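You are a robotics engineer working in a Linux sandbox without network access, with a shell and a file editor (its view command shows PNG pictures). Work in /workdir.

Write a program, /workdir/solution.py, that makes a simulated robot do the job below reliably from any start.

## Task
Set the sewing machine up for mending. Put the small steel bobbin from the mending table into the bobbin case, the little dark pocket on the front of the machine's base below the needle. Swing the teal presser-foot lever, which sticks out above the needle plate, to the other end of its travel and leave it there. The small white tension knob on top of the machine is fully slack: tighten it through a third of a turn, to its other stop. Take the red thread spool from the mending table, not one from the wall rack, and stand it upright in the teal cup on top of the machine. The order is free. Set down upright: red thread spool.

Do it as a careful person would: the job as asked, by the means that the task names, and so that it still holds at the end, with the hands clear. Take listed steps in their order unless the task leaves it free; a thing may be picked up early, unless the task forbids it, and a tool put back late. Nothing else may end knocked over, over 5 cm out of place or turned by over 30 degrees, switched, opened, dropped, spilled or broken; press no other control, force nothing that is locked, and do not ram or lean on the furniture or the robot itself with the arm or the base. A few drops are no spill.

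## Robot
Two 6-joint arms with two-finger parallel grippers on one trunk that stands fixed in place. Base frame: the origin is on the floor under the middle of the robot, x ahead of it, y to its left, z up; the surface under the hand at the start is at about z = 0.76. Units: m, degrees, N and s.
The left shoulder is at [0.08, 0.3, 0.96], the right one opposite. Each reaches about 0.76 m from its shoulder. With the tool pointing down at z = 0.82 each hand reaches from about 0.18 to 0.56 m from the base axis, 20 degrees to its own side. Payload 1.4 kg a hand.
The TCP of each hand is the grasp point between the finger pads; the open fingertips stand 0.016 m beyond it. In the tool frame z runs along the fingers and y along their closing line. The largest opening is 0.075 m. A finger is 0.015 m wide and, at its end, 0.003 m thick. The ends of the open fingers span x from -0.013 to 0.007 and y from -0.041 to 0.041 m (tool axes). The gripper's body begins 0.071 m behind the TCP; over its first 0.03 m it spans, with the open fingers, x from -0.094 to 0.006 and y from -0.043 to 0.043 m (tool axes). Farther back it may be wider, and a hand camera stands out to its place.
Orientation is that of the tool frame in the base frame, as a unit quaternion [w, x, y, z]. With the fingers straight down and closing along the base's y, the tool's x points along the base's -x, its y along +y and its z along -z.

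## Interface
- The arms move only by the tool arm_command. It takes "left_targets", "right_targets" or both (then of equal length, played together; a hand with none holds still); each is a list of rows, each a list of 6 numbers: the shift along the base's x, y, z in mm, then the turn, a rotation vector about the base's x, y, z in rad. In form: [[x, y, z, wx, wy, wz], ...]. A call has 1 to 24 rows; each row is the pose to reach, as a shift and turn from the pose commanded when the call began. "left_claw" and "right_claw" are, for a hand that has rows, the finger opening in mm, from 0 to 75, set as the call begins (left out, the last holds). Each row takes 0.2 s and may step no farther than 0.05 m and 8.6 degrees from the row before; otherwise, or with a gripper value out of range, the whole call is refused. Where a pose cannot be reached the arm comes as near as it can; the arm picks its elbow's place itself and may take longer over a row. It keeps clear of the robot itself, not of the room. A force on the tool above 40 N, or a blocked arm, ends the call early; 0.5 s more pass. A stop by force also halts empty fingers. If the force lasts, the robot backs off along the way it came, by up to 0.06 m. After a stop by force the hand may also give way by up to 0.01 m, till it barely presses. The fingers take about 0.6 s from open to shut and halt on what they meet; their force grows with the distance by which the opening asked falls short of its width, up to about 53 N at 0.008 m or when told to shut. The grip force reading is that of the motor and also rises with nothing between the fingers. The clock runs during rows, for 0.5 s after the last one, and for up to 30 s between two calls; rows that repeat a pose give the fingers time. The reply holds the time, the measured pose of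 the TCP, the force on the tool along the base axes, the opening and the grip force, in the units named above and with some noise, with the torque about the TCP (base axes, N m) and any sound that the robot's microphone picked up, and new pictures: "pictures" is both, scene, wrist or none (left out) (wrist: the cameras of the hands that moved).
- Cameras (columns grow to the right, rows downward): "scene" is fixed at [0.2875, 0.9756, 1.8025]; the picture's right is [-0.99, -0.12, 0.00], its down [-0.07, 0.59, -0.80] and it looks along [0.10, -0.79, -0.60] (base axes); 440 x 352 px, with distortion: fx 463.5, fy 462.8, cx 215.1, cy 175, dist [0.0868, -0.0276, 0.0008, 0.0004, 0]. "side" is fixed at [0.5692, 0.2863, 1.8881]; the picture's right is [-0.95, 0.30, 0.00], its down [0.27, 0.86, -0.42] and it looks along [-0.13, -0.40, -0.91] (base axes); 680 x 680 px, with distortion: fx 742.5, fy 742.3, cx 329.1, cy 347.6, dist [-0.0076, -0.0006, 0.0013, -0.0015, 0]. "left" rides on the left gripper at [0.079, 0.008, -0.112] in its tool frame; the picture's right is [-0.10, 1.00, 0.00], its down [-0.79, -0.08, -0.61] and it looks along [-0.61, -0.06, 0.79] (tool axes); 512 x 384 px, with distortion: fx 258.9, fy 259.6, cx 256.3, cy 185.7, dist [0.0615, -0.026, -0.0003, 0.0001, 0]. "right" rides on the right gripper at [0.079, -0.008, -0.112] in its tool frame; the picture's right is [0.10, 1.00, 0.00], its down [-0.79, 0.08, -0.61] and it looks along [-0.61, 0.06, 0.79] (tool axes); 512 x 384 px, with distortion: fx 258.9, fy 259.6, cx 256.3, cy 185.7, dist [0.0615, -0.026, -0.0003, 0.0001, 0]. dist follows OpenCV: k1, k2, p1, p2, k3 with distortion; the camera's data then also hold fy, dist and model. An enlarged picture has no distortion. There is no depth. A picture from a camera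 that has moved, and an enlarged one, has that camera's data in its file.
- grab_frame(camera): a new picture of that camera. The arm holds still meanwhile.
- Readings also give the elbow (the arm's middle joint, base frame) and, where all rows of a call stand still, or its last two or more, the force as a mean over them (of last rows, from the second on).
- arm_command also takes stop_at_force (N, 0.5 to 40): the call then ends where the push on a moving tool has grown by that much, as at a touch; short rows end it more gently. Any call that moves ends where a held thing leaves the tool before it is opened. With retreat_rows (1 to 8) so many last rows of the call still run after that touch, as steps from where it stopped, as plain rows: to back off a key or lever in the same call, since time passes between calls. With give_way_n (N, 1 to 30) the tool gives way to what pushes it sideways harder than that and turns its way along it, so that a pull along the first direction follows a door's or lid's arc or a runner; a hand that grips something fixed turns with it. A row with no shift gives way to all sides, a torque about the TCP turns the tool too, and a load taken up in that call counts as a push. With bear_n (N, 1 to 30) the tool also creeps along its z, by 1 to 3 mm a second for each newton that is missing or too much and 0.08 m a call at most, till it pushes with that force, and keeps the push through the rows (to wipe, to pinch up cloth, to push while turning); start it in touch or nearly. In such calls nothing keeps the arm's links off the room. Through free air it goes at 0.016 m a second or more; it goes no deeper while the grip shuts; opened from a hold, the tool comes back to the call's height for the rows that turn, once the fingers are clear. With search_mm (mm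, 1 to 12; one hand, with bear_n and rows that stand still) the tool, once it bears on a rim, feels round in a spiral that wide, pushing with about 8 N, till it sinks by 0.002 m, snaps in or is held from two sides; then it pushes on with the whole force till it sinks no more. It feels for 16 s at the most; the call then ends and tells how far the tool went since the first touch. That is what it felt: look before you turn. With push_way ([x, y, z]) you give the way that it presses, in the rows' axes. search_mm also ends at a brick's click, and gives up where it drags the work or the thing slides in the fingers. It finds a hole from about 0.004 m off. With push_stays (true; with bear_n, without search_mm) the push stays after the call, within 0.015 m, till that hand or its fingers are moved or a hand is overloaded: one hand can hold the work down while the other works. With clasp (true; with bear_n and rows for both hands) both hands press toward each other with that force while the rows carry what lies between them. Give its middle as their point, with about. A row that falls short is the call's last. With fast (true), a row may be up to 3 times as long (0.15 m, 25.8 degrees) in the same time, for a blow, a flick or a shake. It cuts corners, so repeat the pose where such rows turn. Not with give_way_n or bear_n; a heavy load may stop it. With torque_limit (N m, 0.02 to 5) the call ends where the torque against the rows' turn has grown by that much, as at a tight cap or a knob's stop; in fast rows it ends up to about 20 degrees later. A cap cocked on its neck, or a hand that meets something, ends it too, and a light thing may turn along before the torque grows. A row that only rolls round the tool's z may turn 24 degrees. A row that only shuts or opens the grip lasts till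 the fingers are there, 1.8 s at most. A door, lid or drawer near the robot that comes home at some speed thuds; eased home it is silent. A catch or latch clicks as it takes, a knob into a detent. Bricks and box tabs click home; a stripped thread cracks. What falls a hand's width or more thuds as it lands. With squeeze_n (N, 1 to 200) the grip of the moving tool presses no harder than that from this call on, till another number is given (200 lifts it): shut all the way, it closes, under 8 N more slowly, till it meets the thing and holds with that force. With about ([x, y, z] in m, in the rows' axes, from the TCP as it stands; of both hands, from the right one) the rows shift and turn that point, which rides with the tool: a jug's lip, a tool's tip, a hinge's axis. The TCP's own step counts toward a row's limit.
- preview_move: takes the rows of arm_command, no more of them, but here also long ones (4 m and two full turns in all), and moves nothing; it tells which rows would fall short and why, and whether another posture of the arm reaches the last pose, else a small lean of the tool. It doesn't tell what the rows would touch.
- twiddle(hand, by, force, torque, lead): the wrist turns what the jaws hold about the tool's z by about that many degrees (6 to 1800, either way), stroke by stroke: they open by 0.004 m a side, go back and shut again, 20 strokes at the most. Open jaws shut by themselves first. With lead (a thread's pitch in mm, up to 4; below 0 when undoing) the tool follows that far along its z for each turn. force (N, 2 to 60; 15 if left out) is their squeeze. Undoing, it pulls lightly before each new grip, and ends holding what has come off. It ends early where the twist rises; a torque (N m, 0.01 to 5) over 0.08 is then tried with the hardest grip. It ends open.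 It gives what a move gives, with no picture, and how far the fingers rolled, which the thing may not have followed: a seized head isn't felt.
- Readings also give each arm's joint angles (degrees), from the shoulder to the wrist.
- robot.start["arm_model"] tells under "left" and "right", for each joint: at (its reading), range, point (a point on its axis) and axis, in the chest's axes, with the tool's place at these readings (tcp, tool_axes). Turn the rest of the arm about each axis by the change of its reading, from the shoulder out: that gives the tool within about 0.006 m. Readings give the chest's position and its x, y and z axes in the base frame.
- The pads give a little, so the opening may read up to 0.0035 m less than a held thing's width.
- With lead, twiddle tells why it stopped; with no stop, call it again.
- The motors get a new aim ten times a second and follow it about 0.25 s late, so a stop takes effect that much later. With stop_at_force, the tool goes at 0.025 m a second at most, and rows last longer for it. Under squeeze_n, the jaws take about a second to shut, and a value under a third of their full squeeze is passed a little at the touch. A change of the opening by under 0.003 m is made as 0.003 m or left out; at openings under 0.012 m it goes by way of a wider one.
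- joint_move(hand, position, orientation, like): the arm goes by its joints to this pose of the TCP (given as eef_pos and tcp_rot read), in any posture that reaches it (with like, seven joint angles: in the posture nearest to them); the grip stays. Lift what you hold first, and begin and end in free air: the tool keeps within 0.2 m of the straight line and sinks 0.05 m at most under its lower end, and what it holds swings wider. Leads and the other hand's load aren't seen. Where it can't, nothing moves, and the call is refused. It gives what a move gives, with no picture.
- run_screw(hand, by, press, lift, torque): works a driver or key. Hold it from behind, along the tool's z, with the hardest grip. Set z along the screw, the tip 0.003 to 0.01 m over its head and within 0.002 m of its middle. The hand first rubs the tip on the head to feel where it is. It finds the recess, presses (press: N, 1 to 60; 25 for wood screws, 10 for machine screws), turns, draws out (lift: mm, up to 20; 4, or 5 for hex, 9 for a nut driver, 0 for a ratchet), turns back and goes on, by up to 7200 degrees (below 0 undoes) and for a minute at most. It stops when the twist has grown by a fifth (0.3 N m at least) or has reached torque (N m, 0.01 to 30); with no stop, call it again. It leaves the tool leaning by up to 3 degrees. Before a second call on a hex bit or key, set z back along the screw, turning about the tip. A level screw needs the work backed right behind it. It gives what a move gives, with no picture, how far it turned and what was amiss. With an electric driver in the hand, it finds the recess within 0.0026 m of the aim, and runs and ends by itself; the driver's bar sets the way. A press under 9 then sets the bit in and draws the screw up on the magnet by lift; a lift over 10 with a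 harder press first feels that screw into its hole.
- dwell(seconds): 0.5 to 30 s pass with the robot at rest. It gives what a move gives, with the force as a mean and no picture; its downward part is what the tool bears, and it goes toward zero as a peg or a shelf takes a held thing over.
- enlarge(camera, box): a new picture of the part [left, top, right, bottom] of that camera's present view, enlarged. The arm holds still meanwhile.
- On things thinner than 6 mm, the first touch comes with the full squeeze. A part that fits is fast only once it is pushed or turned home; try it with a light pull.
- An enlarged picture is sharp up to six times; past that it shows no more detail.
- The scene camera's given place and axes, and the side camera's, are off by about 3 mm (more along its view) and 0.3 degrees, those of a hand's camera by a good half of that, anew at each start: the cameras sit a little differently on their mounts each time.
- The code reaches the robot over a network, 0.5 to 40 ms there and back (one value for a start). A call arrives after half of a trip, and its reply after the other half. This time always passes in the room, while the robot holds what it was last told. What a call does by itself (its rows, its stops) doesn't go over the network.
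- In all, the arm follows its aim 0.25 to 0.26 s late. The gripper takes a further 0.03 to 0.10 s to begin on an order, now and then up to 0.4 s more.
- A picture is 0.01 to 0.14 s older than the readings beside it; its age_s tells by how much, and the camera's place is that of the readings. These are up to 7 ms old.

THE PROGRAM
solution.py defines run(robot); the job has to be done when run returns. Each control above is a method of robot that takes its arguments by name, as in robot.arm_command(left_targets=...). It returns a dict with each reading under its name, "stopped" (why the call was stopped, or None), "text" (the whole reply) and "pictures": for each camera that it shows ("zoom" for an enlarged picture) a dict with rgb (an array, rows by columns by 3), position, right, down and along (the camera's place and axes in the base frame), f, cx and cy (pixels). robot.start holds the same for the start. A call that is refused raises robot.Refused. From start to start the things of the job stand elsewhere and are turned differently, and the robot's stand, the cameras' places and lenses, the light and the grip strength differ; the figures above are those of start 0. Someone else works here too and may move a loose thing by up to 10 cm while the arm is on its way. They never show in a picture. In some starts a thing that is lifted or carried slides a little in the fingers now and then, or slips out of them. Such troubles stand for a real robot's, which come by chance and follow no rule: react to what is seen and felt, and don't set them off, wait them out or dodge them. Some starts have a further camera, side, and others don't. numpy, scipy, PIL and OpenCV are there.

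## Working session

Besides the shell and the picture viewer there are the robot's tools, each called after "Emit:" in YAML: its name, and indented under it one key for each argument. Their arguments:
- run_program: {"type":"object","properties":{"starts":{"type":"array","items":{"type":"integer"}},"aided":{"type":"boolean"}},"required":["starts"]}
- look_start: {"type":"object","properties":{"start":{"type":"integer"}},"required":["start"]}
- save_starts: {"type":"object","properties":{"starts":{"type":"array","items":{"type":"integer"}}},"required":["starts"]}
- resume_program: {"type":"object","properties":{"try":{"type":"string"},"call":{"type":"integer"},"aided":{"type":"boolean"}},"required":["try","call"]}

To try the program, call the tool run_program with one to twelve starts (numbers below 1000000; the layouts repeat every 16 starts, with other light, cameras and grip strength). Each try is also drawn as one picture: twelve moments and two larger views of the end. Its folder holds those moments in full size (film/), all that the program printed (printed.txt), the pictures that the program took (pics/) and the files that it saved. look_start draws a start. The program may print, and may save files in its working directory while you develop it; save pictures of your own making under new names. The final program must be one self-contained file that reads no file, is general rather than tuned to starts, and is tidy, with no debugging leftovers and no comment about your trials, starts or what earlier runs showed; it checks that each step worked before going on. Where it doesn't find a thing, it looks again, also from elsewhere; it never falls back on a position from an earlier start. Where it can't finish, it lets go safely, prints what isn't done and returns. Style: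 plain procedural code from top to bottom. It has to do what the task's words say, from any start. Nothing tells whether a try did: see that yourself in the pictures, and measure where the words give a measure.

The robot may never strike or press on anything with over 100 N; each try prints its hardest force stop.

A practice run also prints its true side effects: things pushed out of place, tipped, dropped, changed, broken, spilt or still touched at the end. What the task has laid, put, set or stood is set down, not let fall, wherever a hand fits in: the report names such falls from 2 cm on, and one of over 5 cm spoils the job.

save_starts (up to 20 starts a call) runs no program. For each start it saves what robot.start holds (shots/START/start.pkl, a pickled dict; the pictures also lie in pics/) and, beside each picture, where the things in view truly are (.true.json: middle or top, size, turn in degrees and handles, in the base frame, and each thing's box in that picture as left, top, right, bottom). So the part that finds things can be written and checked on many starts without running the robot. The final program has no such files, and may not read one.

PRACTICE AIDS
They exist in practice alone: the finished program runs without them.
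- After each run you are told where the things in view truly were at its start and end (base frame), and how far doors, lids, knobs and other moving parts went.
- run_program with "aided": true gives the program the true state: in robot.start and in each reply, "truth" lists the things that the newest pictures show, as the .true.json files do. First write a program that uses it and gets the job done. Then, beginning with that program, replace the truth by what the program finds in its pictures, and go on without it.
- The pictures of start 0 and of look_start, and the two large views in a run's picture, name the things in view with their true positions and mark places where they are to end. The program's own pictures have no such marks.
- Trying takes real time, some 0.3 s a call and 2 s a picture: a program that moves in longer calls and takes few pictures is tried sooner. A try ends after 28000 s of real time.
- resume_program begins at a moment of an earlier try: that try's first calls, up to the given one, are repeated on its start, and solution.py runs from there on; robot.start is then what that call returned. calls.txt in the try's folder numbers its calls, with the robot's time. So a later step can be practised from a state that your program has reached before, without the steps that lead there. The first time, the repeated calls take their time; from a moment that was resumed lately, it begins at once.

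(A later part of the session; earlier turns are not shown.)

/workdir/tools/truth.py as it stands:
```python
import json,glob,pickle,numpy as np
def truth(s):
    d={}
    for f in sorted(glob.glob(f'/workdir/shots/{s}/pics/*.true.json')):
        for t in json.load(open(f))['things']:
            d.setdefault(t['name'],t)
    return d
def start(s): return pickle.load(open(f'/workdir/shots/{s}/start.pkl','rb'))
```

View /workdir/tmp/scenes.png

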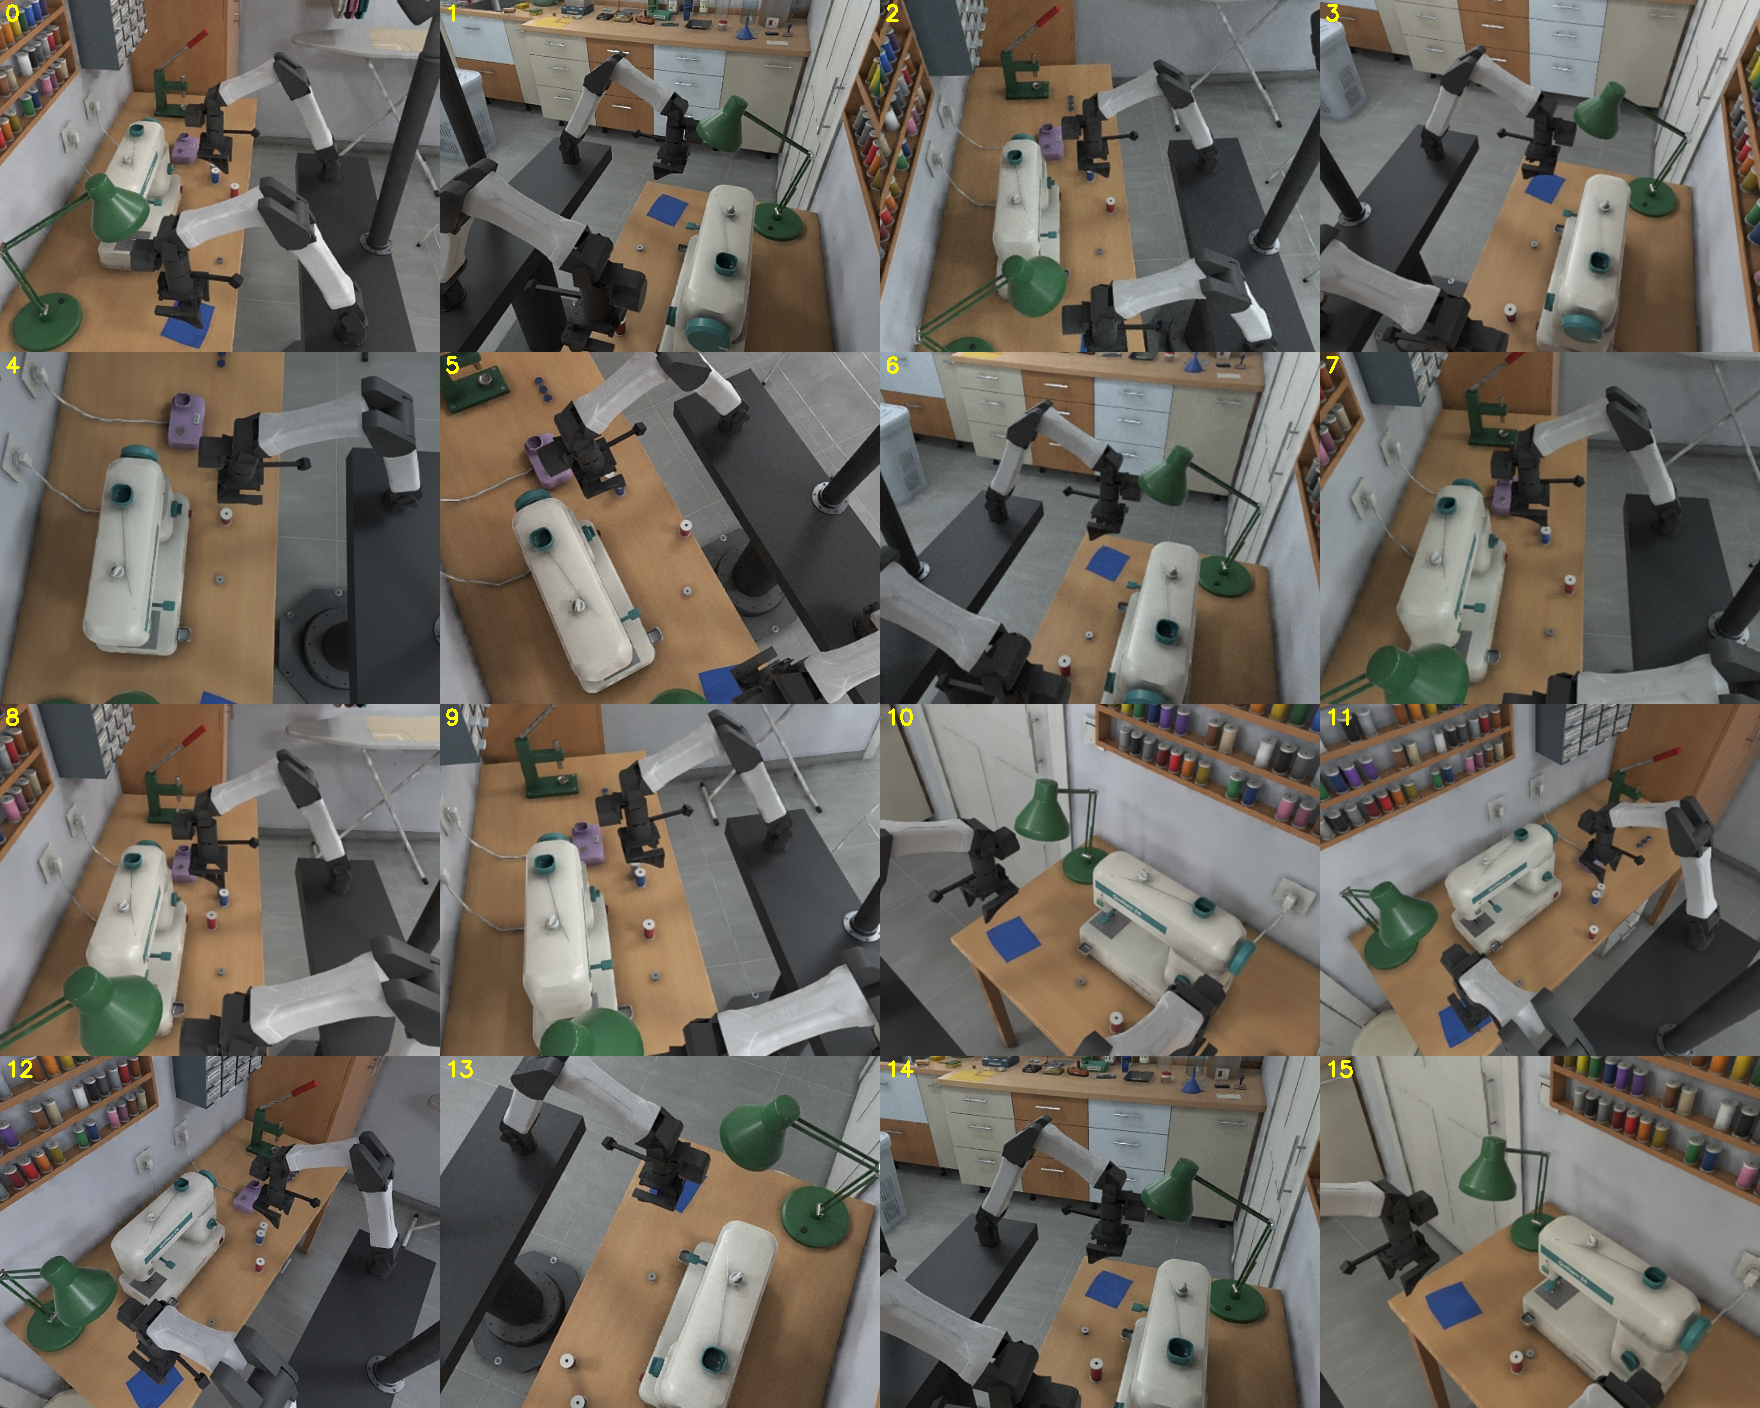

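Emit:
save_starts:
  starts: [16,17,18,19,20,21,22,23,24,25,26,27,28,29,30,31,1000,5003,77777,123461]

```text
shots/16: start.pkl, pics/000_scene.true.json, pics/000_right.true.json, pics/000_left.true.json, pics/000_side.true.json
shots/17: start.pkl, pics/000_scene.true.json, pics/000_right.true.json, pics/000_left.true.json, pics/000_side.true.json
shots/18: start.pkl, pics/000_scene.true.json, pics/000_right.true.json, pics/000_left.true.json, pics/000_side.true.json
shots/19: start.pkl, pics/000_scene.true.json, pics/000_right.true.json, pics/000_left.true.json, pics/000_side.true.json
shots/20: start.pkl, pics/000_scene.true.json, pics/000_right.true.json, pics/000_left.true.json, pics/000_side.true.json
shots/21: start.pkl, pics/000_scene.true.json, pics/000_right.true.json, pics/000_left.true.json, pics/000_side.true.json
shots/22: start.pkl, pics/000_scene.true.json, pics/000_right.true.json, pics/000_left.true.json, pics/000_side.true.json
shots/23: start.pkl, pics/000_scene.true.json, pics/000_right.true.json, pics/000_left.true.json, pics/000_side.true.json
shots/24: start.pkl, pics/000_scene.true.json, pics/000_right.true.json, pics/000_left.true.json, pics/000_side.true.json
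shots/25: start.pkl, pics/000_scene.true.json, pics/000_right.true.json, pics/000_left.true.json, pics/000_side.true.json
shots/26: start.pkl, pics/000_scene.true.json, pics/000_right.true.json, pics/000_left.true.json, pics/000_side.true.json
shots/27: start.pkl, pics/000_scene.true.json, pics/000_right.true.json, pics/000_left.true.json, pics/000_side.true.json
shots/28: start.pkl, pics/000_scene.true.json, pics/000_right.true.json, pics/000_left.true.json, pics/000_side.true.json
shots/29: start.pkl, pics/000_scene.true.json, pics/000_right.true.json, pics/000_left.true.json, pics/000_side.true.json
shots/30: start.pkl, pics/000_scene.true.json, pics/000_right.true.json, pics/000_left.true.json, pics/000_side.true.json
shots/31: start.pkl, pics/000_scene.true.json, pics/000_right.true.json, pics/000_left.true.json, pics/000_side.true.json
shots/1000: start.pkl, pics/000_scene.true.json, pics/000_right.true.json, pics/000_left.true.json, pics/000_side.true.json
shots/5003: start.pkl, pics/000_scene.true.json, pics/000_right.true.json, pics/000_left.true.json, pics/000_side.true.json
shots/77777: start.pkl, pics/000_scene.true.json, pics/000_right.true.json, pics/000_left.true.json, pics/000_side.true.json
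shots/123461: start.pkl, pics/000_scene.true.json, pics/000_right.true.json, pics/000_left.true.json, pics/000_side.true.json
```

```bash
cd /workdir; python3 - <<'E'
import sys,os; sys.path.insert(0,'tools')
from truth import *
import cv2
for s in sorted(map(int,os.listdir('shots'))):
    d=truth(s); st=start(s)
    p=st['pictures']
    print(s,s%16,'side' in p, d['sewing machine bobbin case']['top'][:2],d['sewing machine bobbin case']['yaw'], d['wound bobbin']['centre'][:2], d['red thread spool']['centre'][:2],'|',p['scene']['position'].round(2),round(p['scene']['f']), p['side']['position'].round(2) if 'side' in p else '', p['left']['f'])
ims=[]
for s in [1,3,5,10,11,15]:
    im=start(s)['pictures']['side']['rgb']
    im=cv2.resize(im,(600,600)).copy()
    cv2.putText(im,str(s),(5,20),0,0.7,(255,255,0),2)
    ims.append(im)
M=np.vstack([np.hstack(ims[i*3:i*3+3]) for i in range(2)])
cv2.imwrite('tmp/sides.png',M[...,::-1])
E
```

```text
0 0 True [0.543, 0.046] -90.0 [0.39, 0.032] [0.372, -0.269] | [0.29 0.98 1.8 ] 464 [0.57 0.29 1.89] 258.9
1 1 True [0.543, 0.046] -90.0 [0.411, 0.042] [0.447, -0.216] | [ 0.66 -0.65  1.6 ] 349 [0.36 0.34 1.87] 258.9
2 2 True [0.543, 0.046] -90.0 [0.433, -0.047] [0.387, -0.208] | [0.49 0.72 2.05] 469 [ 0.68 -0.13  1.89] 258.9
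3 3 True [0.543, 0.146] -90.0 [0.477, 0.093] [0.477, -0.134] | [ 0.64 -0.48  1.71] 355 [0.68 0.42 2.15] 258.9
4 4 True [0.543, 0.046] -90.0 [0.468, -0.094] [0.463, -0.252] | [0.46 0.13 1.92] 469 [0.06 0.73 1.94] 258.9
5 5 True [0.493, 0.096] -90.0 [0.367, 0.032] [0.295, -0.113] | [0.55 0.21 1.88] 442 [ 0.55 -0.46  1.76] 258.9
6 6 True [0.543, 0.096] -90.0 [0.472, 0.004] [0.447, -0.111] | [ 0.66 -0.57  1.64] 374 [0.57 0.19 1.88] 258.9
7 7 True [0.493, 0.096] -90.0 [0.362, 0.004] [0.319, -0.13] | [0.35 0.51 1.75] 414 [ 0.62 -0.29  2.21] 258.9
8 8 True [0.493, 0.096] -90.0 [0.395, -0.038] [0.431, -0.202] | [0.38 0.59 1.67] 393 [ 0.47 -0.28  1.86] 258.9
9 9 True [0.543, 0.096] -90.0 [0.457, 0.002] [0.453, -0.121] | [0.55 0.5  1.74] 433 [ 0.24 -0.26  1.84] 258.9
10 10 True [0.543, 0.046] -90.0 [0.477, 0.0] [0.449, -0.145] | [ 0.11 -0.39  1.74] 407 [0.65 0.21 1.88] 258.9
11 11 True [0.493, 0.146] -90.0 [0.361, 0.163] [0.309, -0.129] | [0.05 0.38 1.74] 314 [ 0.38 -0.24  1.87] 258.9
12 12 True [0.543, 0.146] -90.0 [0.411, 0.115] [0.388, -0.142] | [0.18 0.43 1.74] 314 [ 0.31 -0.25  1.86] 258.9
13 13 True [0.543, 0.196] -90.0 [0.483, 0.127] [0.388, -0.132] | [ 0.6  -0.15  1.89] 469 [0.34 0.31 2.22] 258.9
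14 14 True [0.543, 0.096] -90.0 [0.426, 0.108] [0.492, -0.018] | [ 0.65 -0.61  1.61] 408 [ 0.36 -0.02  1.92] 258.9
15 15 True [0.593, 0.046] -90.0 [0.544, -0.015] [0.497, -0.018] | [ 0.17 -0.43  1.72] 430 [0.63 0.25 1.88] 258.9
16 0 True [0.543, 0.046] -90.0 [0.39, 0.032] [0.372, -0.269] | [0.21 0.47 1.78] 307 [0.23 0.04 2.28] 258.9
17 1 True [0.543, 0.046] -90.0 [0.411, 0.042] [0.447, -0.216] | [0.09 0.38 1.78] 354 [ 0.52 -0.17  2.28] 258.9
18 2 True [0.543, 0.046] -90.0 [0.433, -0.047] [0.387, -0.208] | [ 0.33 -0.57  1.71] 332 [0.62 0.27 1.87] 258.9
19 3 True [0.543, 0.146] -90.0 [0.477, 0.093] [0.477, -0.134] | [0.44 0.5  1.73] 394 [ 0.64 -0.23  1.85] 258.9
20 4 True [0.543, 0.046] -90.0 [0.468, -0.094] [0.463, -0.252] | [0.46 0.55 1.72] 422 [0.69 0.25 2.23] 258.9
21 5 True [0.493, 0.096] -90.0 [0.367, 0.032] [0.295, -0.113] | [ 0.48 -0.14  1.9 ] 452 [-0.03 -0.51  1.61] 258.9
22 6 True [0.543, 0.096] -90.0 [0.472, 0.004] [0.447, -0.111] | [ 0.64 -0.58  1.63] 370 [0.57 0.28 2.22] 258.9
23 7 True [0.493, 0.096] -90.0 [0.362, 0.004] [0.319, -0.13] | [0.54 0.62 1.63] 459 [ 0.52 -0.21  1.88] 258.9
24 8 True [0.493, 0.096] -90.0 [0.395, -0.038] [0.431, -0.202] | [0.08 0.4  1.74] 415 [ 0.49 -0.17  1.89] 258.9
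25 9 True [0.543, 0.096] -90.0 [0.457, 0.002] [0.453, -0.121] | [0.47 0.52 1.73] 405 [ 0.59 -0.24  1.86] 258.9
26 10 True [0.543, 0.046] -90.0 [0.477, 0.0] [0.449, -0.145] | [0.41 0.56 1.71] 415 [ 0.54 -0.45  2.19] 258.9
27 11 True [0.493, 0.146] -90.0 [0.361, 0.163] [0.309, -0.129] | [ 0.27 -0.22  1.87] 386 [0.52 0.32 2.21] 258.9
28 12 True [0.543, 0.146] -90.0 [0.411, 0.115] [0.388, -0.142] | [0.6  0.5  1.72] 423 [ 0.42 -0.24  1.87] 258.9
29 13 True [0.543, 0.196] -90.0 [0.483, 0.127] [0.388, -0.132] | [ 0.47 -0.67  1.58] 324 [ 0.56 -0.08  1.91] 258.9
30 14 True [0.543, 0.096] -90.0 [0.426, 0.108] [0.492, -0.018] | [ 0.52 -0.82  1.93] 469 [ 0.55 -0.15  1.9 ] 258.9
31 15 True [0.593, 0.046] -90.0 [0.544, -0.015] [0.497, -0.018] | [ 0.51 -0.83  1.93] 469 [ 0.59 -0.18  1.9 ] 258.9
1000 8 True [0.493, 0.096] -90.0 [0.395, -0.038] [0.431, -0.202] | [-0.35 -0.64  1.75] 469 [ 0.53 -0.26  1.86] 258.9
5003 11 True [0.493, 0.146] -90.0 [0.361, 0.163] [0.309, -0.129] | [0.65 0.48 1.69] 403 [ 0.47 -0.31  2.21] 258.9
77777 1 True [0.543, 0.046] -90.0 [0.411, 0.042] [0.447, -0.216] | [ 0.53 -0.17  1.92] 455 [0.67 0.58 1.67] 258.9
123461 5 True [0.493, 0.096] -90.0 [0.367, 0.032] [0.295, -0.113] | [0.56 0.47 1.75] 450 [ 0.17 -0.26  1.85] 258.9
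```

View /workdir/tmp/sides.png

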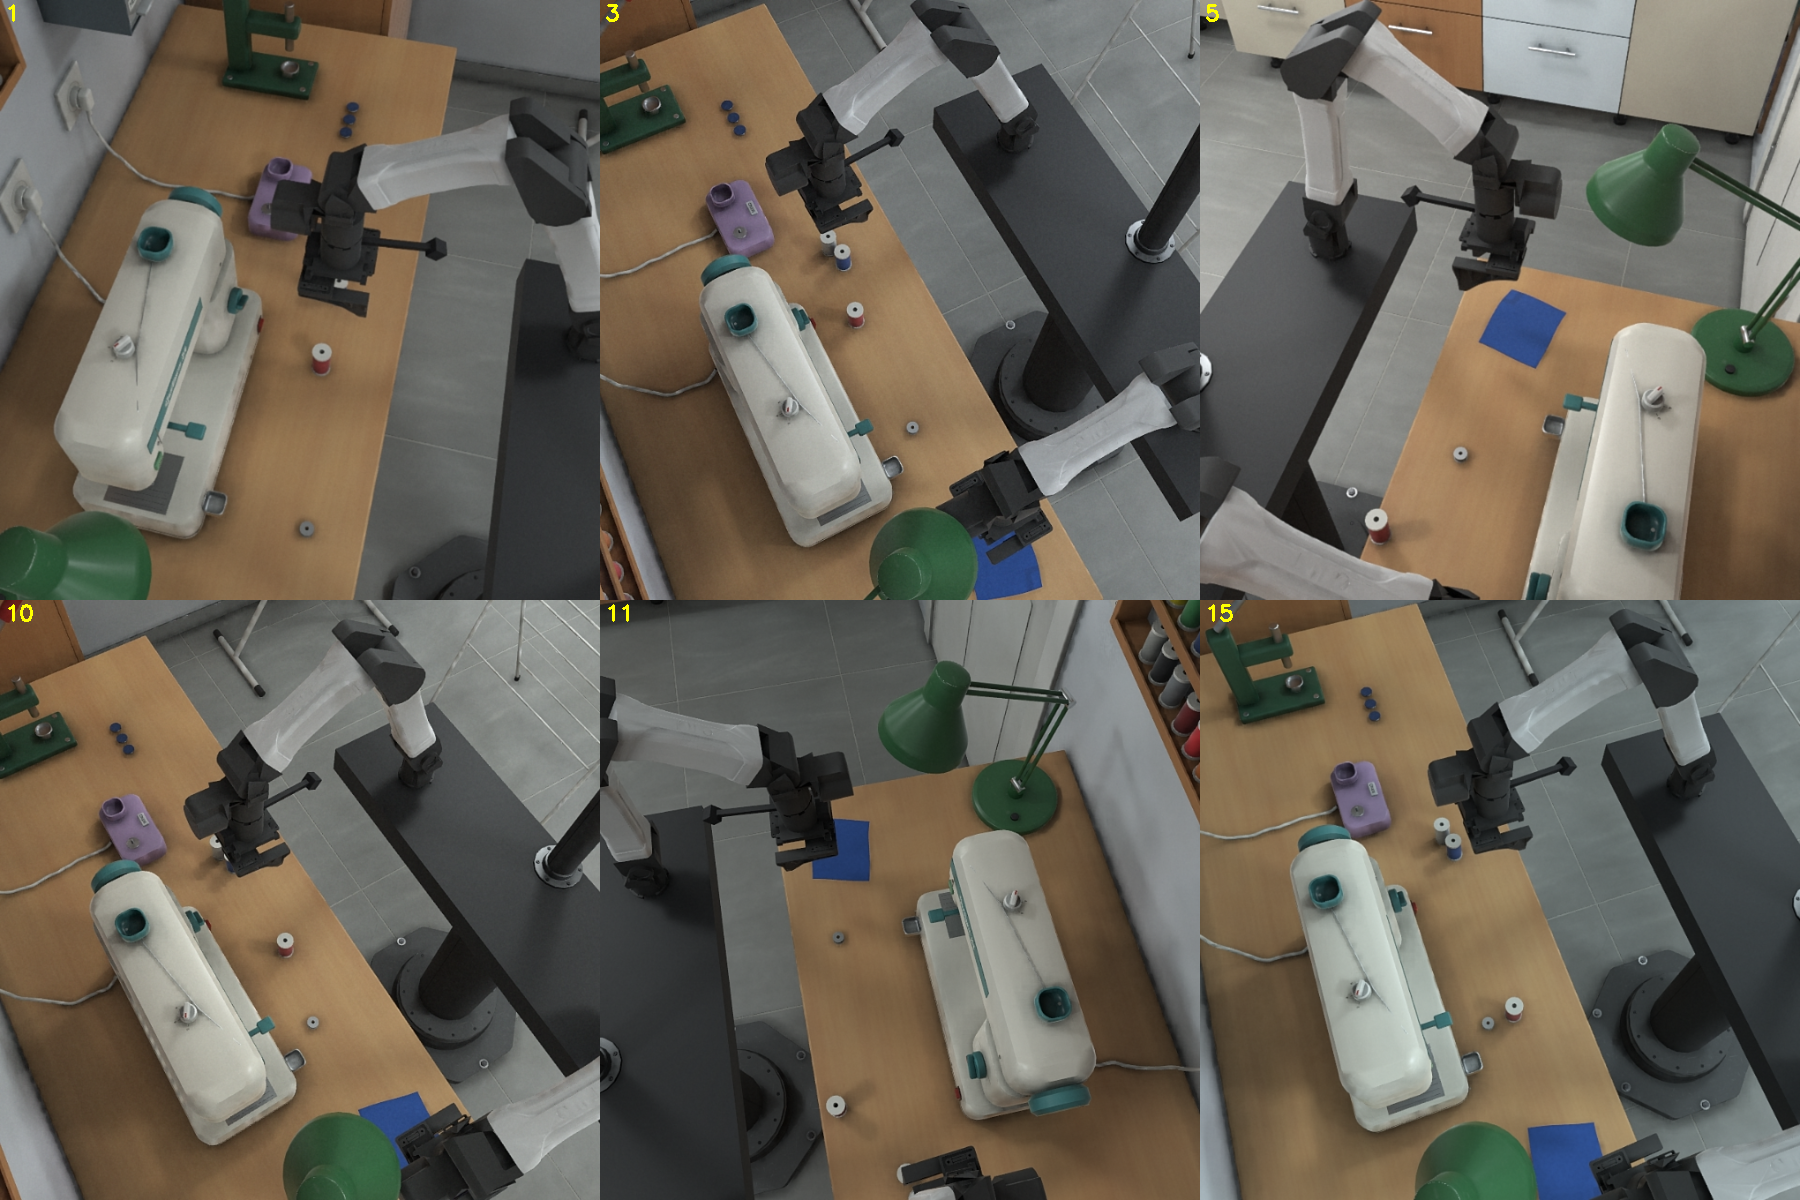

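```bash
cd /workdir; cat > tools/kin.py <<'E'
import numpy as np
from scipy.spatial.transform import Rotation as Rot
from scipy.optimize import least_squares
def rv(v): return Rot.from_rotvec(v).as_matrix()
def fk(m,q,chest=np.array([0,0,0.96]),allp=False):
    R=np.eye(3); t=np.zeros(3); pts=[]
    for at,p,a,qq in zip(m['at'],m['point'],m['axis'],q):
        p=np.array(p); a=np.array(a)
        pts.append(R@p+t+chest)
        n=np.linalg.norm(a)
        if n<1e-6: continue
        Rj=rv(a/n*np.radians(qq-at))
        t=t+R@(p-Rj@p); R=R@Rj
    P=R@np.array(m['tcp'])+t+chest
    U,_,Vt=np.linalg.svd(np.array(m['tool_axes']).T); T=U@Vt
    return (P,R@T,pts) if allp else (P,R@T)
IDX=[0,1,3,4,5,6]
def ik(m,P,Rm,q0=None):
    q0=np.array(m['at'] if q0 is None else q0,float)
    lo=np.array(m['range'])[IDX,0]; hi=np.array(m['range'])[IDX,1]
    def f(x):
        q=np.zeros(7); q[IDX]=x
        p,R=fk(m,q)
        return np.r_[(p-P)*1000,Rot.from_matrix(R@Rm.T).as_rotvec()*200]
    r=least_squares(f,np.clip(q0[IDX],lo+1e-3,hi-1e-3),bounds=(lo,hi),max_nfev=60)
    q=np.zeros(7); q[IDX]=r.x
    return q,np.linalg.norm(r.fun)
DOWN=np.diag([-1.,1,-1])
def ori(yaw,tilt,roll=0):
    return rv([0,0,np.radians(yaw)])@rv([0,-np.radians(tilt),0])@DOWN@rv([0,0,np.radians(roll)])
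E
python3 - <<'E'
import sys; sys.path.insert(0,'tools')
from truth import *; from kin import *
st=start(0); M=st['arm_model']
def scan(name,h,P,tilts,yaws):
    print(name,h,P)
    for t in tilts:
        ok=[y for y in yaws if ik(M[h],np.array(P),ori(y,t))[1]<0.5]
        print('   tilt',t,(ok[0],ok[-1]) if ok else None)
Y=range(-100,101,10)
for P in [[0.658,-0.04,1.064],[0.708,-0.04,1.064],[0.658,0.11,1.064],[0.608,0.01,1.064]]:
    scan('knob','right' if P[1]<=0.01 else 'left',P,[40,50,60,70,80,90],Y)
for P in [[0.718,-0.19,1.12],[0.668,-0.04,1.12]]:
    scan('cup','right',P,[40,50,60,70,80,90],Y)
for P in [[0.593,0.046,0.81],[0.543,0.046,0.81],[0.544,-0.015,0.775]]:
    scan('case','left' if P[1]>0 else 'right',P,[0,10,20,30,40],Y)
E
```

```text
knob right [0.658, -0.04, 1.064]
   tilt 40 None
   tilt 50 None
   tilt 60 None
   tilt 70 (-10, 60)
   tilt 80 (-20, 70)
   tilt 90 (-30, 80)
knob right [0.708, -0.04, 1.064]
   tilt 40 None
   tilt 50 None
   tilt 60 None
   tilt 70 None
   tilt 80 (-10, 50)
   tilt 90 (-20, 60)
knob left [0.658, 0.11, 1.064]
   tilt 40 None
   tilt 50 None
   tilt 60 (-40, 10)
   tilt 70 (-60, 20)
   tilt 80 (-70, 30)
   tilt 90 (-80, 50)
knob right [0.608, 0.01, 1.064]
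   tilt 40 None
   tilt 50 None
   tilt 60 (10, 50)
   tilt 70 (-10, 70)
   tilt 80 (-20, 80)
   tilt 90 (-30, 90)
cup right [0.718, -0.19, 1.12]
   tilt 40 None
   tilt 50 None
   tilt 60 None
   tilt 70 None
   tilt 80 (-20, 40)
   tilt 90 (-30, 50)
cup right [0.668, -0.04, 1.12]
   tilt 40 None
   tilt 50 None
   tilt 60 None
   tilt 70 (20, 30)
   tilt 80 (-10, 50)
   tilt 90 (-20, 70)
case left [0.593, 0.046, 0.81]
   tilt 0 None
   tilt 10 None
   tilt 20 None
   tilt 30 (-60, 10)
   tilt 40 (-80, 30)
case left [0.543, 0.046, 0.81]
   tilt 0 (90, 90)
   tilt 10 None
   tilt 20 (-90, 30)
   tilt 30 (-100, 40)
   tilt 40 (-100, 50)
case right [0.544, -0.015, 0.775]
   tilt 0 None
   tilt 10 None
   tilt 20 (-10, 70)
   tilt 30 (-30, 90)
   tilt 40 (-40, 100)
```

```bash
cd /workdir; cat > solution.py <<'E'
import numpy as np, cv2, pickle
def proj(c,P):
    d=np.array(P)-c['position']; z=d@c['along']
    x=d@c['right']/z; y=d@c['down']/z
    k=c.get('dist',[0]*5); r2=x*x+y*y; s=1+k[0]*r2+k[1]*r2*r2
    return np.array([c['cx']+c['f']*x*s,c['cy']+c.get('fy',c['f'])*y*s]),z
def run(robot):
    T={t['name']:t for t in robot.start['truth']} if isinstance(robot.start['truth'],list) else None
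    print(type(robot.start['truth']), str(robot.start['truth'])[:300])
    print([a for a in dir(robot) if not a.startswith('_')])
    for cam in ['side','scene']:
        c=robot.start['pictures'][cam]
        for n,k in [('sewing machine tension dial','centre'),('sewing machine spool cup','top'),('sewing machine bobbin case','top'),('sewing machine foot lever','centre'),('wound bobbin','centre'),('red thread spool','centre')]:
            uv,z=proj(c,T[n][k]); h=c['rgb'].shape[1]/14
            try:
                r=robot.enlarge(camera=cam,box=[int(uv[0]-h),int(uv[1]-h),int(uv[0]+h),int(uv[1]+h)])
            except robot.Refused as e:
                print(e); continue
            z=r['pictures']['zoom']
            if n.endswith('dial'): print(r['text'],{a:(b if a!='rgb' else b.shape) for a,b in z.items()}, list(r))
E
```

```text
(no output)
```

Emit:
run_program:
  starts: [10]
  aided: true

```text
start 10: the program ran to its end; ended at 1 s after 12 calls; force stops 0; side effects: none; picture: runs/003_start10/film.png
truly, at the start (base frame, m): wound bobbin middle [0.477, 0.0, 0.766], turned -108.0 degrees; sewing machine bobbin case top [0.543, 0.046, 0.792], turned -90.0 degrees; sewing machine foot lever middle [0.589, 0.002, 0.948], turned to 0.0 degrees (shut 0.0, open 35.0); sewing machine tension dial middle [0.658, -0.04, 1.06], turned to 0.0 degrees (shut 0.0, open 120.0); red thread spool middle [0.449, -0.145, 0.787], turned 145.0 degrees; sewing machine spool cup top [0.668, -0.19, 1.052], turned -90.0 degrees; blue thread spool middle [0.448, -0.35, 0.787], turned 0.0 degrees; denim patch middle [0.447, 0.243, 0.761], its own corners [[0.488, 0.166, 0.761], [0.513, 0.292, 0.761], [0.408, 0.319, 0.761], [0.384, 0.193, 0.761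]], 100% lying open; white thread spool middle [0.458, -0.39, 0.787], turned 0.0 degrees; sewing machine power switch middle [0.556, -0.25, 0.796], turned to -0.0 degrees (shut 0.0, open 20.0); sewing machine stitch dial middle [0.581, -0.225, 0.9], turned to 0.0 degrees (shut 0.0, open 120.0); bobbin winder spindle middle [0.6, -0.48, 0.8], turned to -0.0 degrees (shut 0.0, open 360.0); sewing machine hand wheel middle [0.658, -0.302, 1.0], turned to -0.0 degrees (shut 0.0, open 360.0); bobbin winder button middle [0.56, -0.52, 0.797], slid to -0.0 (shut 0.0, open 0.003); sewing machine middle [0.633, -0.1, 0.916], turned -90.0 degrees; bobbin winder middle [0.588, -0.52, 0.788], turned -90.0 degrees
truly, at the end (base frame, m): wound bobbin middle [0.477, 0.0, 0.766], turned -108.0 degrees; sewing machine bobbin case top [0.543, 0.046, 0.792], turned -90.0 degrees; sewing machine foot lever middle [0.589, 0.002, 0.948], turned to 0.0 degrees (shut 0.0, open 35.0); sewing machine tension dial middle [0.658, -0.04, 1.06], turned to 0.0 degrees (shut 0.0, open 120.0); red thread spool middle [0.449, -0.145, 0.787], turned 145.0 degrees; sewing machine spool cup top [0.668, -0.19, 1.052], turned -90.0 degrees; blue thread spool middle [0.448, -0.35, 0.787], turned 0.0 degrees; denim patch middle [0.447, 0.243, 0.761], its own corners [[0.488, 0.166, 0.761], [0.513, 0.292, 0.761], [0.408, 0.319, 0.761], [0.384, 0.193, 0.761]], 100% lying open; white thread spool middle [0.458, -0.39, 0.787], turned 0.0 degrees; sewing machine power switch middle [0.556, -0.25, 0.796], turned to -0.0 degrees (shut 0.0, open 20.0); sewing machine stitch dial middle [0.581, -0.225, 0.9], turned to 0.0 degrees (shut 0.0, open 120.0); bobbin winder spindle middle [0.6, -0.48, 0.8], turned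 to -0.0 degrees (shut 0.0, open 360.0); sewing machine hand wheel middle [0.658, -0.302, 1.0], turned to -0.0 degrees (shut 0.0, open 360.0); bobbin winder button middle [0.56, -0.52, 0.797], slid to -0.0 (shut 0.0, open 0.003); sewing machine middle [0.633, -0.1, 0.916], turned -90.0 degrees; bobbin winder middle [0.588, -0.52, 0.788], turned -90.0 degrees
truly, parts that move: sewing machine foot lever turns from 0 (shut) to 35 (open) degrees: 0 at the start, 0 to 0 on the way, 0 at the end; sewing machine tension dial turns from 0 (shut) to 120 (open) degrees: 0 at the start, 0 to 0 on the way, 0 at the end; sewing machine power switch turns from 0 (shut) to 20 (open) degrees: -0 at the start, -0 to -0 on the way, -0 at the end; sewing machine stitch dial turns from 0 (shut) to 120 (open) degrees: 0 at the start, 0 to 0 on the way, 0 at the end; bobbin winder spindle turns from 0 (shut) to 360 (open) degrees: -0 at the start, -0 to -0 on the way, -0 at the end; sewing machine hand wheel turns from 0 (shut) to 360 (open) degrees: -0 at the start, -0 to -0 on the way, -0 at the end; bobbin winder button slides from 0 (shut) to 3 (open) mm: -0 at the start, -0 to -0 on the way, -0 at the end
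<class 'list'> [{'name': 'wound bobbin', 'centre': [0.477, 0.0, 0.766], 'size': [0.021, 0.018, 0.012], 'yaw': -108.0, 'tilt': 0, 'foot_top_z': [0.76, 0.771]}, {'name': 'sewing machine bobbin case', 'top': [0.543, 0.046, 0.792], 'size': [0.028, 0.028], 'yaw': -90.0}, {'name': 'sewing machine foot lever', 'centre': 
['Refused', 'start']
7.01 times; it has an f, cx and cy of its own {'position': array([0.6466, 0.2125, 1.8769]), 'right': array([-0.8604,  0.5095,  0.    ]), 'down': array([ 0.4653,  0.7857, -0.4077]), 'along': array([-0.2078, -0.3508, -0.9131]), 'f': 4986.1, 'cx': 1170.4, 'cy': -492.7, 'age_s': 0.118, 'rgb': (680, 680, 3)} ['stopped', 'text', '7.01 times; it has an f, cx and cy of its own', 'truth', 'pictures']
5.56 times; it has an f, cx and cy of its own {'position': array([ 0.1088, -0.393 ,  1.7421]), 'right': array([ 0.6802, -0.7331,  0.    ]), 'down': array([-0.5383, -0.4995, -0.6788]), 'along': array([ 0.4976,  0.4617, -0.7343]), 'f': 2261.4, 'cx': -54.0, 'cy': 200.1, 'age_s': 0.091, 'rgb': (351, 440, 3)} ['stopped', 'text', '5.56 times; it has an f, cx and cy of its own', 'truth', 'pictures']
```

```bash
cd /workdir; ls runs/003_start10 runs/003_start10/pics | head -50; cat runs/003_start10/calls.txt | head -5; cat > tools/mont.py <<'E'
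import sys,cv2,numpy as np,os
def mont(files,out,cols=3,w=None,labels=None):
    ims=[cv2.imread(f) if isinstance(f,str) else f for f in files]
    w=w or ims[0].shape[1]
    ims=[cv2.resize(i,(w,int(i.shape[0]*w/i.shape[1])),interpolation=cv2.INTER_AREA if i.shape[1]>w else cv2.INTER_CUBIC) for i in ims]
    h=max(i.shape[0] for i in ims)
    o=[]
    for k,(i,f) in enumerate(zip(ims,files)):
        b=np.zeros((h,w,3),np.uint8); b[:i.shape[0]]=i
        l=labels[k] if labels else (os.path.basename(f)[:-4] if isinstance(f,str) else '')
        cv2.putText(b,str(l),(3,14),0,0.45,(0,255,255),1); o.append(b)
    while len(o)%cols: o.append(np.zeros_like(o[0]))
    cv2.imwrite(out,np.vstack([np.hstack(o[i:i+cols]) for i in range(0,len(o),cols)]))
if __name__=='__main__':
    mont(sys.argv[4:],sys.argv[1],int(sys.argv[2]),int(sys.argv[3]))
E
python3 tools/mont.py tmp/m.png 4 400 runs/003_start10/pics/*zoom*.png
```

```text
runs/003_start10:
calls.txt
film
film.png
pics
printed.txt
solution.py

runs/003_start10/pics:
000_left.json
000_left.png
000_right.json
000_right.png
000_scene.json
000_scene.png
000_side.json
000_side.png
001_zoom.json
001_zoom.png
002_zoom.json
002_zoom.png
003_zoom.json
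003_zoom.png
004_zoom.json
004_zoom.png
005_zoom.json
005_zoom.png
006_zoom.json
006_zoom.png
007_zoom.json
007_zoom.png
008_zoom.json
008_zoom.png
009_zoom.json
009_zoom.png
010_zoom.json
010_zoom.png
011_zoom.json
011_zoom.png
012_zoom.json
012_zoom.png
1 0.1 s enlarge
2 0.1 s enlarge
3 0.2 s enlarge
4 0.2 s enlarge
5 0.3 s enlarge
```

View /workdir/tmp/m.png

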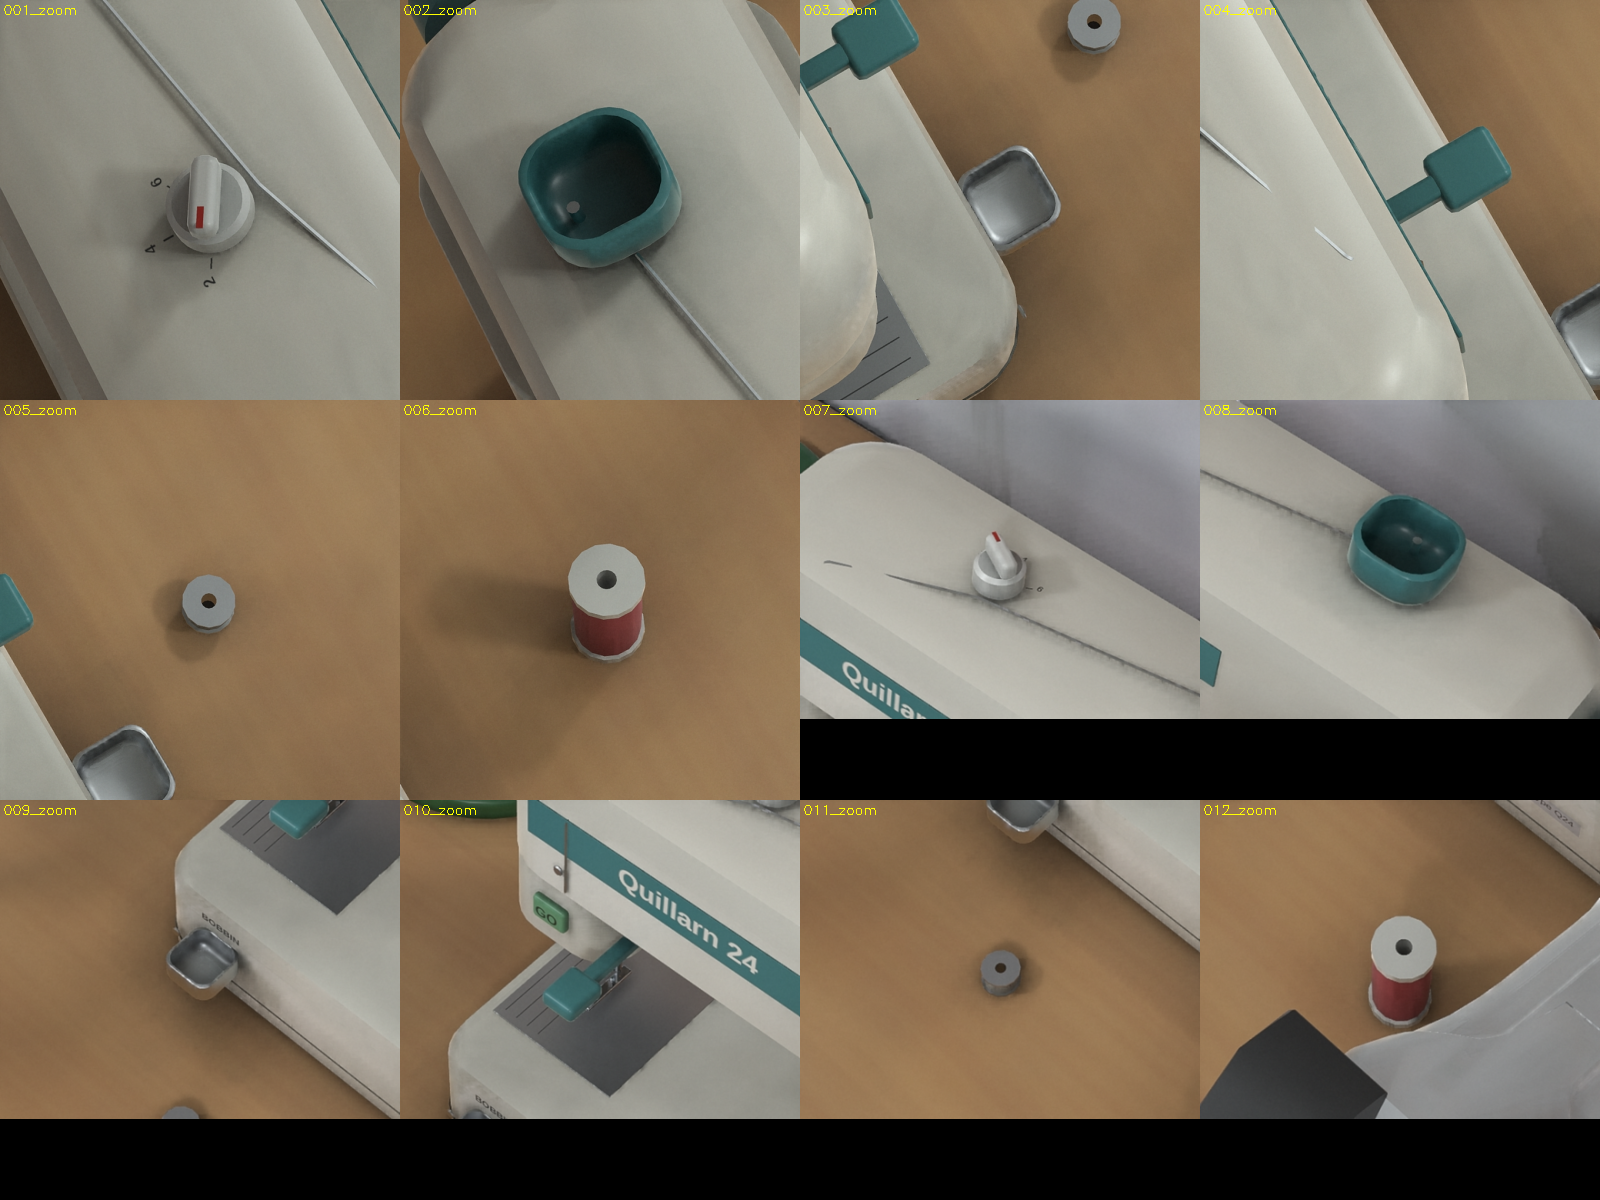

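```bash
cd /workdir; python3 - <<'E'
import sys; sys.path.insert(0,'tools')
from truth import *; from kin import *
st=start(0); M=st['arm_model']
for h in M:
    p,R,pts=fk(M[h],[0,0,0,0,0,90,0],allp=True); print(h,np.round(p,4),np.round(R,3).tolist(),np.round(pts,4).tolist())
seen=set()
for s in range(16):
    d=truth(s); c=np.array(d['sewing machine spool cup']['top']); sp=np.array(d['red thread spool']['centre'])
    yaw=np.degrees(np.arctan2(c[1]+0.3,c[0]-0.06))
    out=[]
    for z in (0.045,0.075):
        for t in range(50,95,2):
            q,e=ik(M['right'],c+[0,0,z],ori(yaw,t))
            if e<0.3: break
        out.append(t)
    row=[]
    for t in (45,55,65):
        ok=[y for y in range(-60,151,10) if ik(M['right'],sp+[0,0,0.018],ori(y,t))[1]<0.3]
        row.append((t,ok))
    def rng(o):
        r=[];
        for y in o:
            if r and y==r[-1][1]+10: r[-1][1]=y
            else: r.append([y,y])
        return r
    print(s,c[:2],out,sp[:2],[(t,rng(o)) for t,o in row])
E
```

```text
left [0.0641 0.3    1.7092] [[1.0, 0.0, 0.0], [-0.0, 1.0, -0.0], [-0.0, 0.0, 1.0]] [[0.06, 0.3, 0.9191], [0.08, 0.3, 0.96], [0.08, 0.3, 0.96], [0.0801, 0.3, 1.224], [0.0201, 0.2999, 1.469], [-0.0194, 0.2999, 1.5429], [0.0202, 0.3, 1.5783]]
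right [ 0.0642 -0.3     1.7093] [[1.0, 0.0, 0.0], [-0.0, 1.0, -0.0], [-0.0, 0.0, 1.0]] [[0.06, -0.3, 0.9191], [0.08, -0.3, 0.96], [0.08, -0.3, 0.96], [0.08, -0.2999, 1.224], [0.0201, -0.3, 1.4691], [-0.0193, -0.3, 1.543], [0.0202, -0.3, 1.5784]]
0 [ 0.668 -0.19 ] [58, 62] [ 0.372 -0.269] [(45, [[-60, 100]]), (55, [[-60, 90]]), (65, [[-60, 80]])]
1 [ 0.668 -0.19 ] [58, 62] [ 0.447 -0.216] [(45, [[-60, 110]]), (55, [[-60, 100]]), (65, [[-60, 90]])]
2 [ 0.668 -0.19 ] [58, 62] [ 0.387 -0.208] [(45, [[-60, 110]]), (55, [[-60, 100]]), (65, [[-60, 90]])]
3 [ 0.668 -0.09 ] [64, 68] [ 0.477 -0.134] [(45, [[-60, 120]]), (55, [[-60, 110]]), (65, [[-60, 100]])]
4 [ 0.668 -0.19 ] [58, 62] [ 0.463 -0.252] [(45, [[-60, 100]]), (55, [[-60, 90]]), (65, [[-60, 90]])]
5 [ 0.618 -0.14 ] [52, 56] [ 0.295 -0.113] [(45, [[-50, 130]]), (55, [[-40, 120]]), (65, [[-30, 30], [50, 110]])]
6 [ 0.668 -0.14 ] [60, 66] [ 0.447 -0.111] [(45, [[-60, 120]]), (55, [[-60, 110]]), (65, [[-50, 110]])]
7 [ 0.618 -0.14 ] [52, 56] [ 0.319 -0.13 ] [(45, [[-60, 120]]), (55, [[-50, 120]]), (65, [[-40, 110]])]
8 [ 0.618 -0.14 ] [52, 56] [ 0.431 -0.202] [(45, [[-60, 110]]), (55, [[-60, 100]]), (65, [[-60, 90]])]
9 [ 0.668 -0.14 ] [60, 66] [ 0.453 -0.121] [(45, [[-60, 120]]), (55, [[-60, 110]]), (65, [[-60, 100]])]
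10 [ 0.668 -0.19 ] [58, 62] [ 0.449 -0.145] [(45, [[-60, 120]]), (55, [[-60, 110]]), (65, [[-60, 100]])]
11 [ 0.618 -0.09 ] [54, 58] [ 0.309 -0.129] [(45, [[-60, 120]]), (55, [[-50, 120]]), (65, [[-40, 110]])]
12 [ 0.668 -0.09 ] [64, 68] [ 0.388 -0.142] [(45, [[-60, 120]]), (55, [[-60, 110]]), (65, [[-50, 100]])]
13 [ 0.668 -0.04 ] [68, 72] [ 0.388 -0.132] [(45, [[-60, 120]]), (55, [[-60, 110]]), (65, [[-50, 100]])]
14 [ 0.668 -0.14 ] [60, 66] [ 0.492 -0.018] [(45, [[-50, 120]]), (55, [[-50, 110]]), (65, [[-40, 110]])]
15 [ 0.718 -0.19 ] [68, 72] [ 0.497 -0.018] [(45, [[-50, 120]]), (55, [[-50, 110]]), (65, [[-40, 110]])]
```

```bash
cd /workdir; cat > tools/base.py <<'E'
import numpy as np, cv2, pickle
from scipy.spatial.transform import Rotation as Rot
def rv(v): return Rot.from_rotvec(v).as_matrix()
DOWN=np.diag([-1.,1,-1])
def ori(yaw,tilt,roll=0):
    return rv([0,0,np.radians(yaw)])@rv([0,-np.radians(tilt),0])@DOWN@rv([0,0,np.radians(roll)])
def proj(c,P):
    d=np.array(P)-c['position']; z=d@c['along']
    x=d@c['right']/z; y=d@c['down']/z
    k=c.get('dist',[0]*5); r2=x*x+y*y; s=1+k[0]*r2+k[1]*r2*r2
    return np.array([c['cx']+c['f']*x*s,c['cy']+c.get('fy',c['f'])*y*s]),z
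LOG=[]
class S: pass
def pose(h):
    q=S.last[h+'_tcp_rot']; return np.array(S.last[h+'_eef_pos']),Rot.from_quat([q[1],q[2],q[3],q[0]]).as_matrix()
def call(name,tag='',**k):
    r=getattr(S.robot,name)(**k)
    if 'time' in r and 'left_eef_pos' in r: S.last=r
    LOG.append(dict(name=name,tag=tag,args=k,reply=r,state={a:b for a,b in S.last.items() if a!='pictures'}))
    return r
def move(h,P,R,step=0.03,tag='',hold=0,**k):
    p,Q=pose(h); d=np.array(P)-p; w=Rot.from_matrix(R@Q.T).as_rotvec()
    n=int(max(1,np.ceil(np.linalg.norm(d)/step),np.ceil(np.linalg.norm(w)/0.12)))
    n=min(n,24-hold)
    rows=[list(np.r_[d*1000,w]*min(1,(i+1)/n)) for i in range(n+hold)]
    r=call('arm_command',tag,**{h+'_targets':rows},**k)
    p,Q=pose(h)
    print(tag,h,'err',((p-P)*1000).round(1),np.degrees(Rot.from_matrix(Q@R.T).as_rotvec()).round(1),'F',r[h+'_force'],'gap',r[h+'_finger_gap'],r['stopped'] or '')
    return r
def begin(robot):
    S.robot=robot; S.last=robot.start; LOG.append(dict(name='start',tag='start',reply=robot.start,state=robot.start))
    S.T={t['name']:t for t in robot.start.get('truth',[])}
def end(): pickle.dump(LOG,open('log.pkl','wb'))
E
cat tools/base.py > solution.py; cat >> solution.py <<'E'
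def run(robot):
    begin(robot)
    O=np.array(S.T['sewing machine tension dial']['pivot'])-[0.01,0.06,0.29]
    h='right'
    V=[([-0.30,-0.12,0.22],10,10),([-0.25,-0.05,0.25],20,35),([-0.20,-0.05,0.36],20,55),([-0.08,-0.09,0.38],10,68),([0.02,-0.09,0.375],10,68),([-0.06,0.02,0.35],30,72),([0.0,0.05,0.345],30,78),([-0.2,-0.1,0.3],20,40),([-0.25,-0.2,0.2],0,10)]
    for i,(p,y,t) in enumerate(V):
        r=move(h,O+p,ori(y,t),tag=f'r{i}',pictures='wrist')
        if i==0: print(r['text'])
        if i in (4,6): call('enlarge',f'r{i}z',camera=h,box=[130,20,400,222]); call('grab_frame',camera='side')
    h='left'
    V=[([-0.30,0.28,0.22],-20,10),([-0.25,0.20,0.22],-20,30),([-0.17,0.16,0.12],-20,30),([-0.115,0.15,0.085],-20,30),([-0.17,0.16,0.12],-20,30),([-0.2,0.15,0.25],-25,50),([-0.12,0.12,0.23],-25,55),([-0.2,0.15,0.25],-25,50),([-0.3,0.3,0.2],-10,10)]
    for i,(p,y,t) in enumerate(V):
        r=move(h,O+p,ori(y,t),tag=f'l{i}',pictures='wrist' if i not in(4,7) else 'none')
        if i in (3,6): call('enlarge',f'l{i}z',camera=h,box=[130,20,400,222]); call('grab_frame',camera='side')
    end()
E
```

```text
(no output)
```

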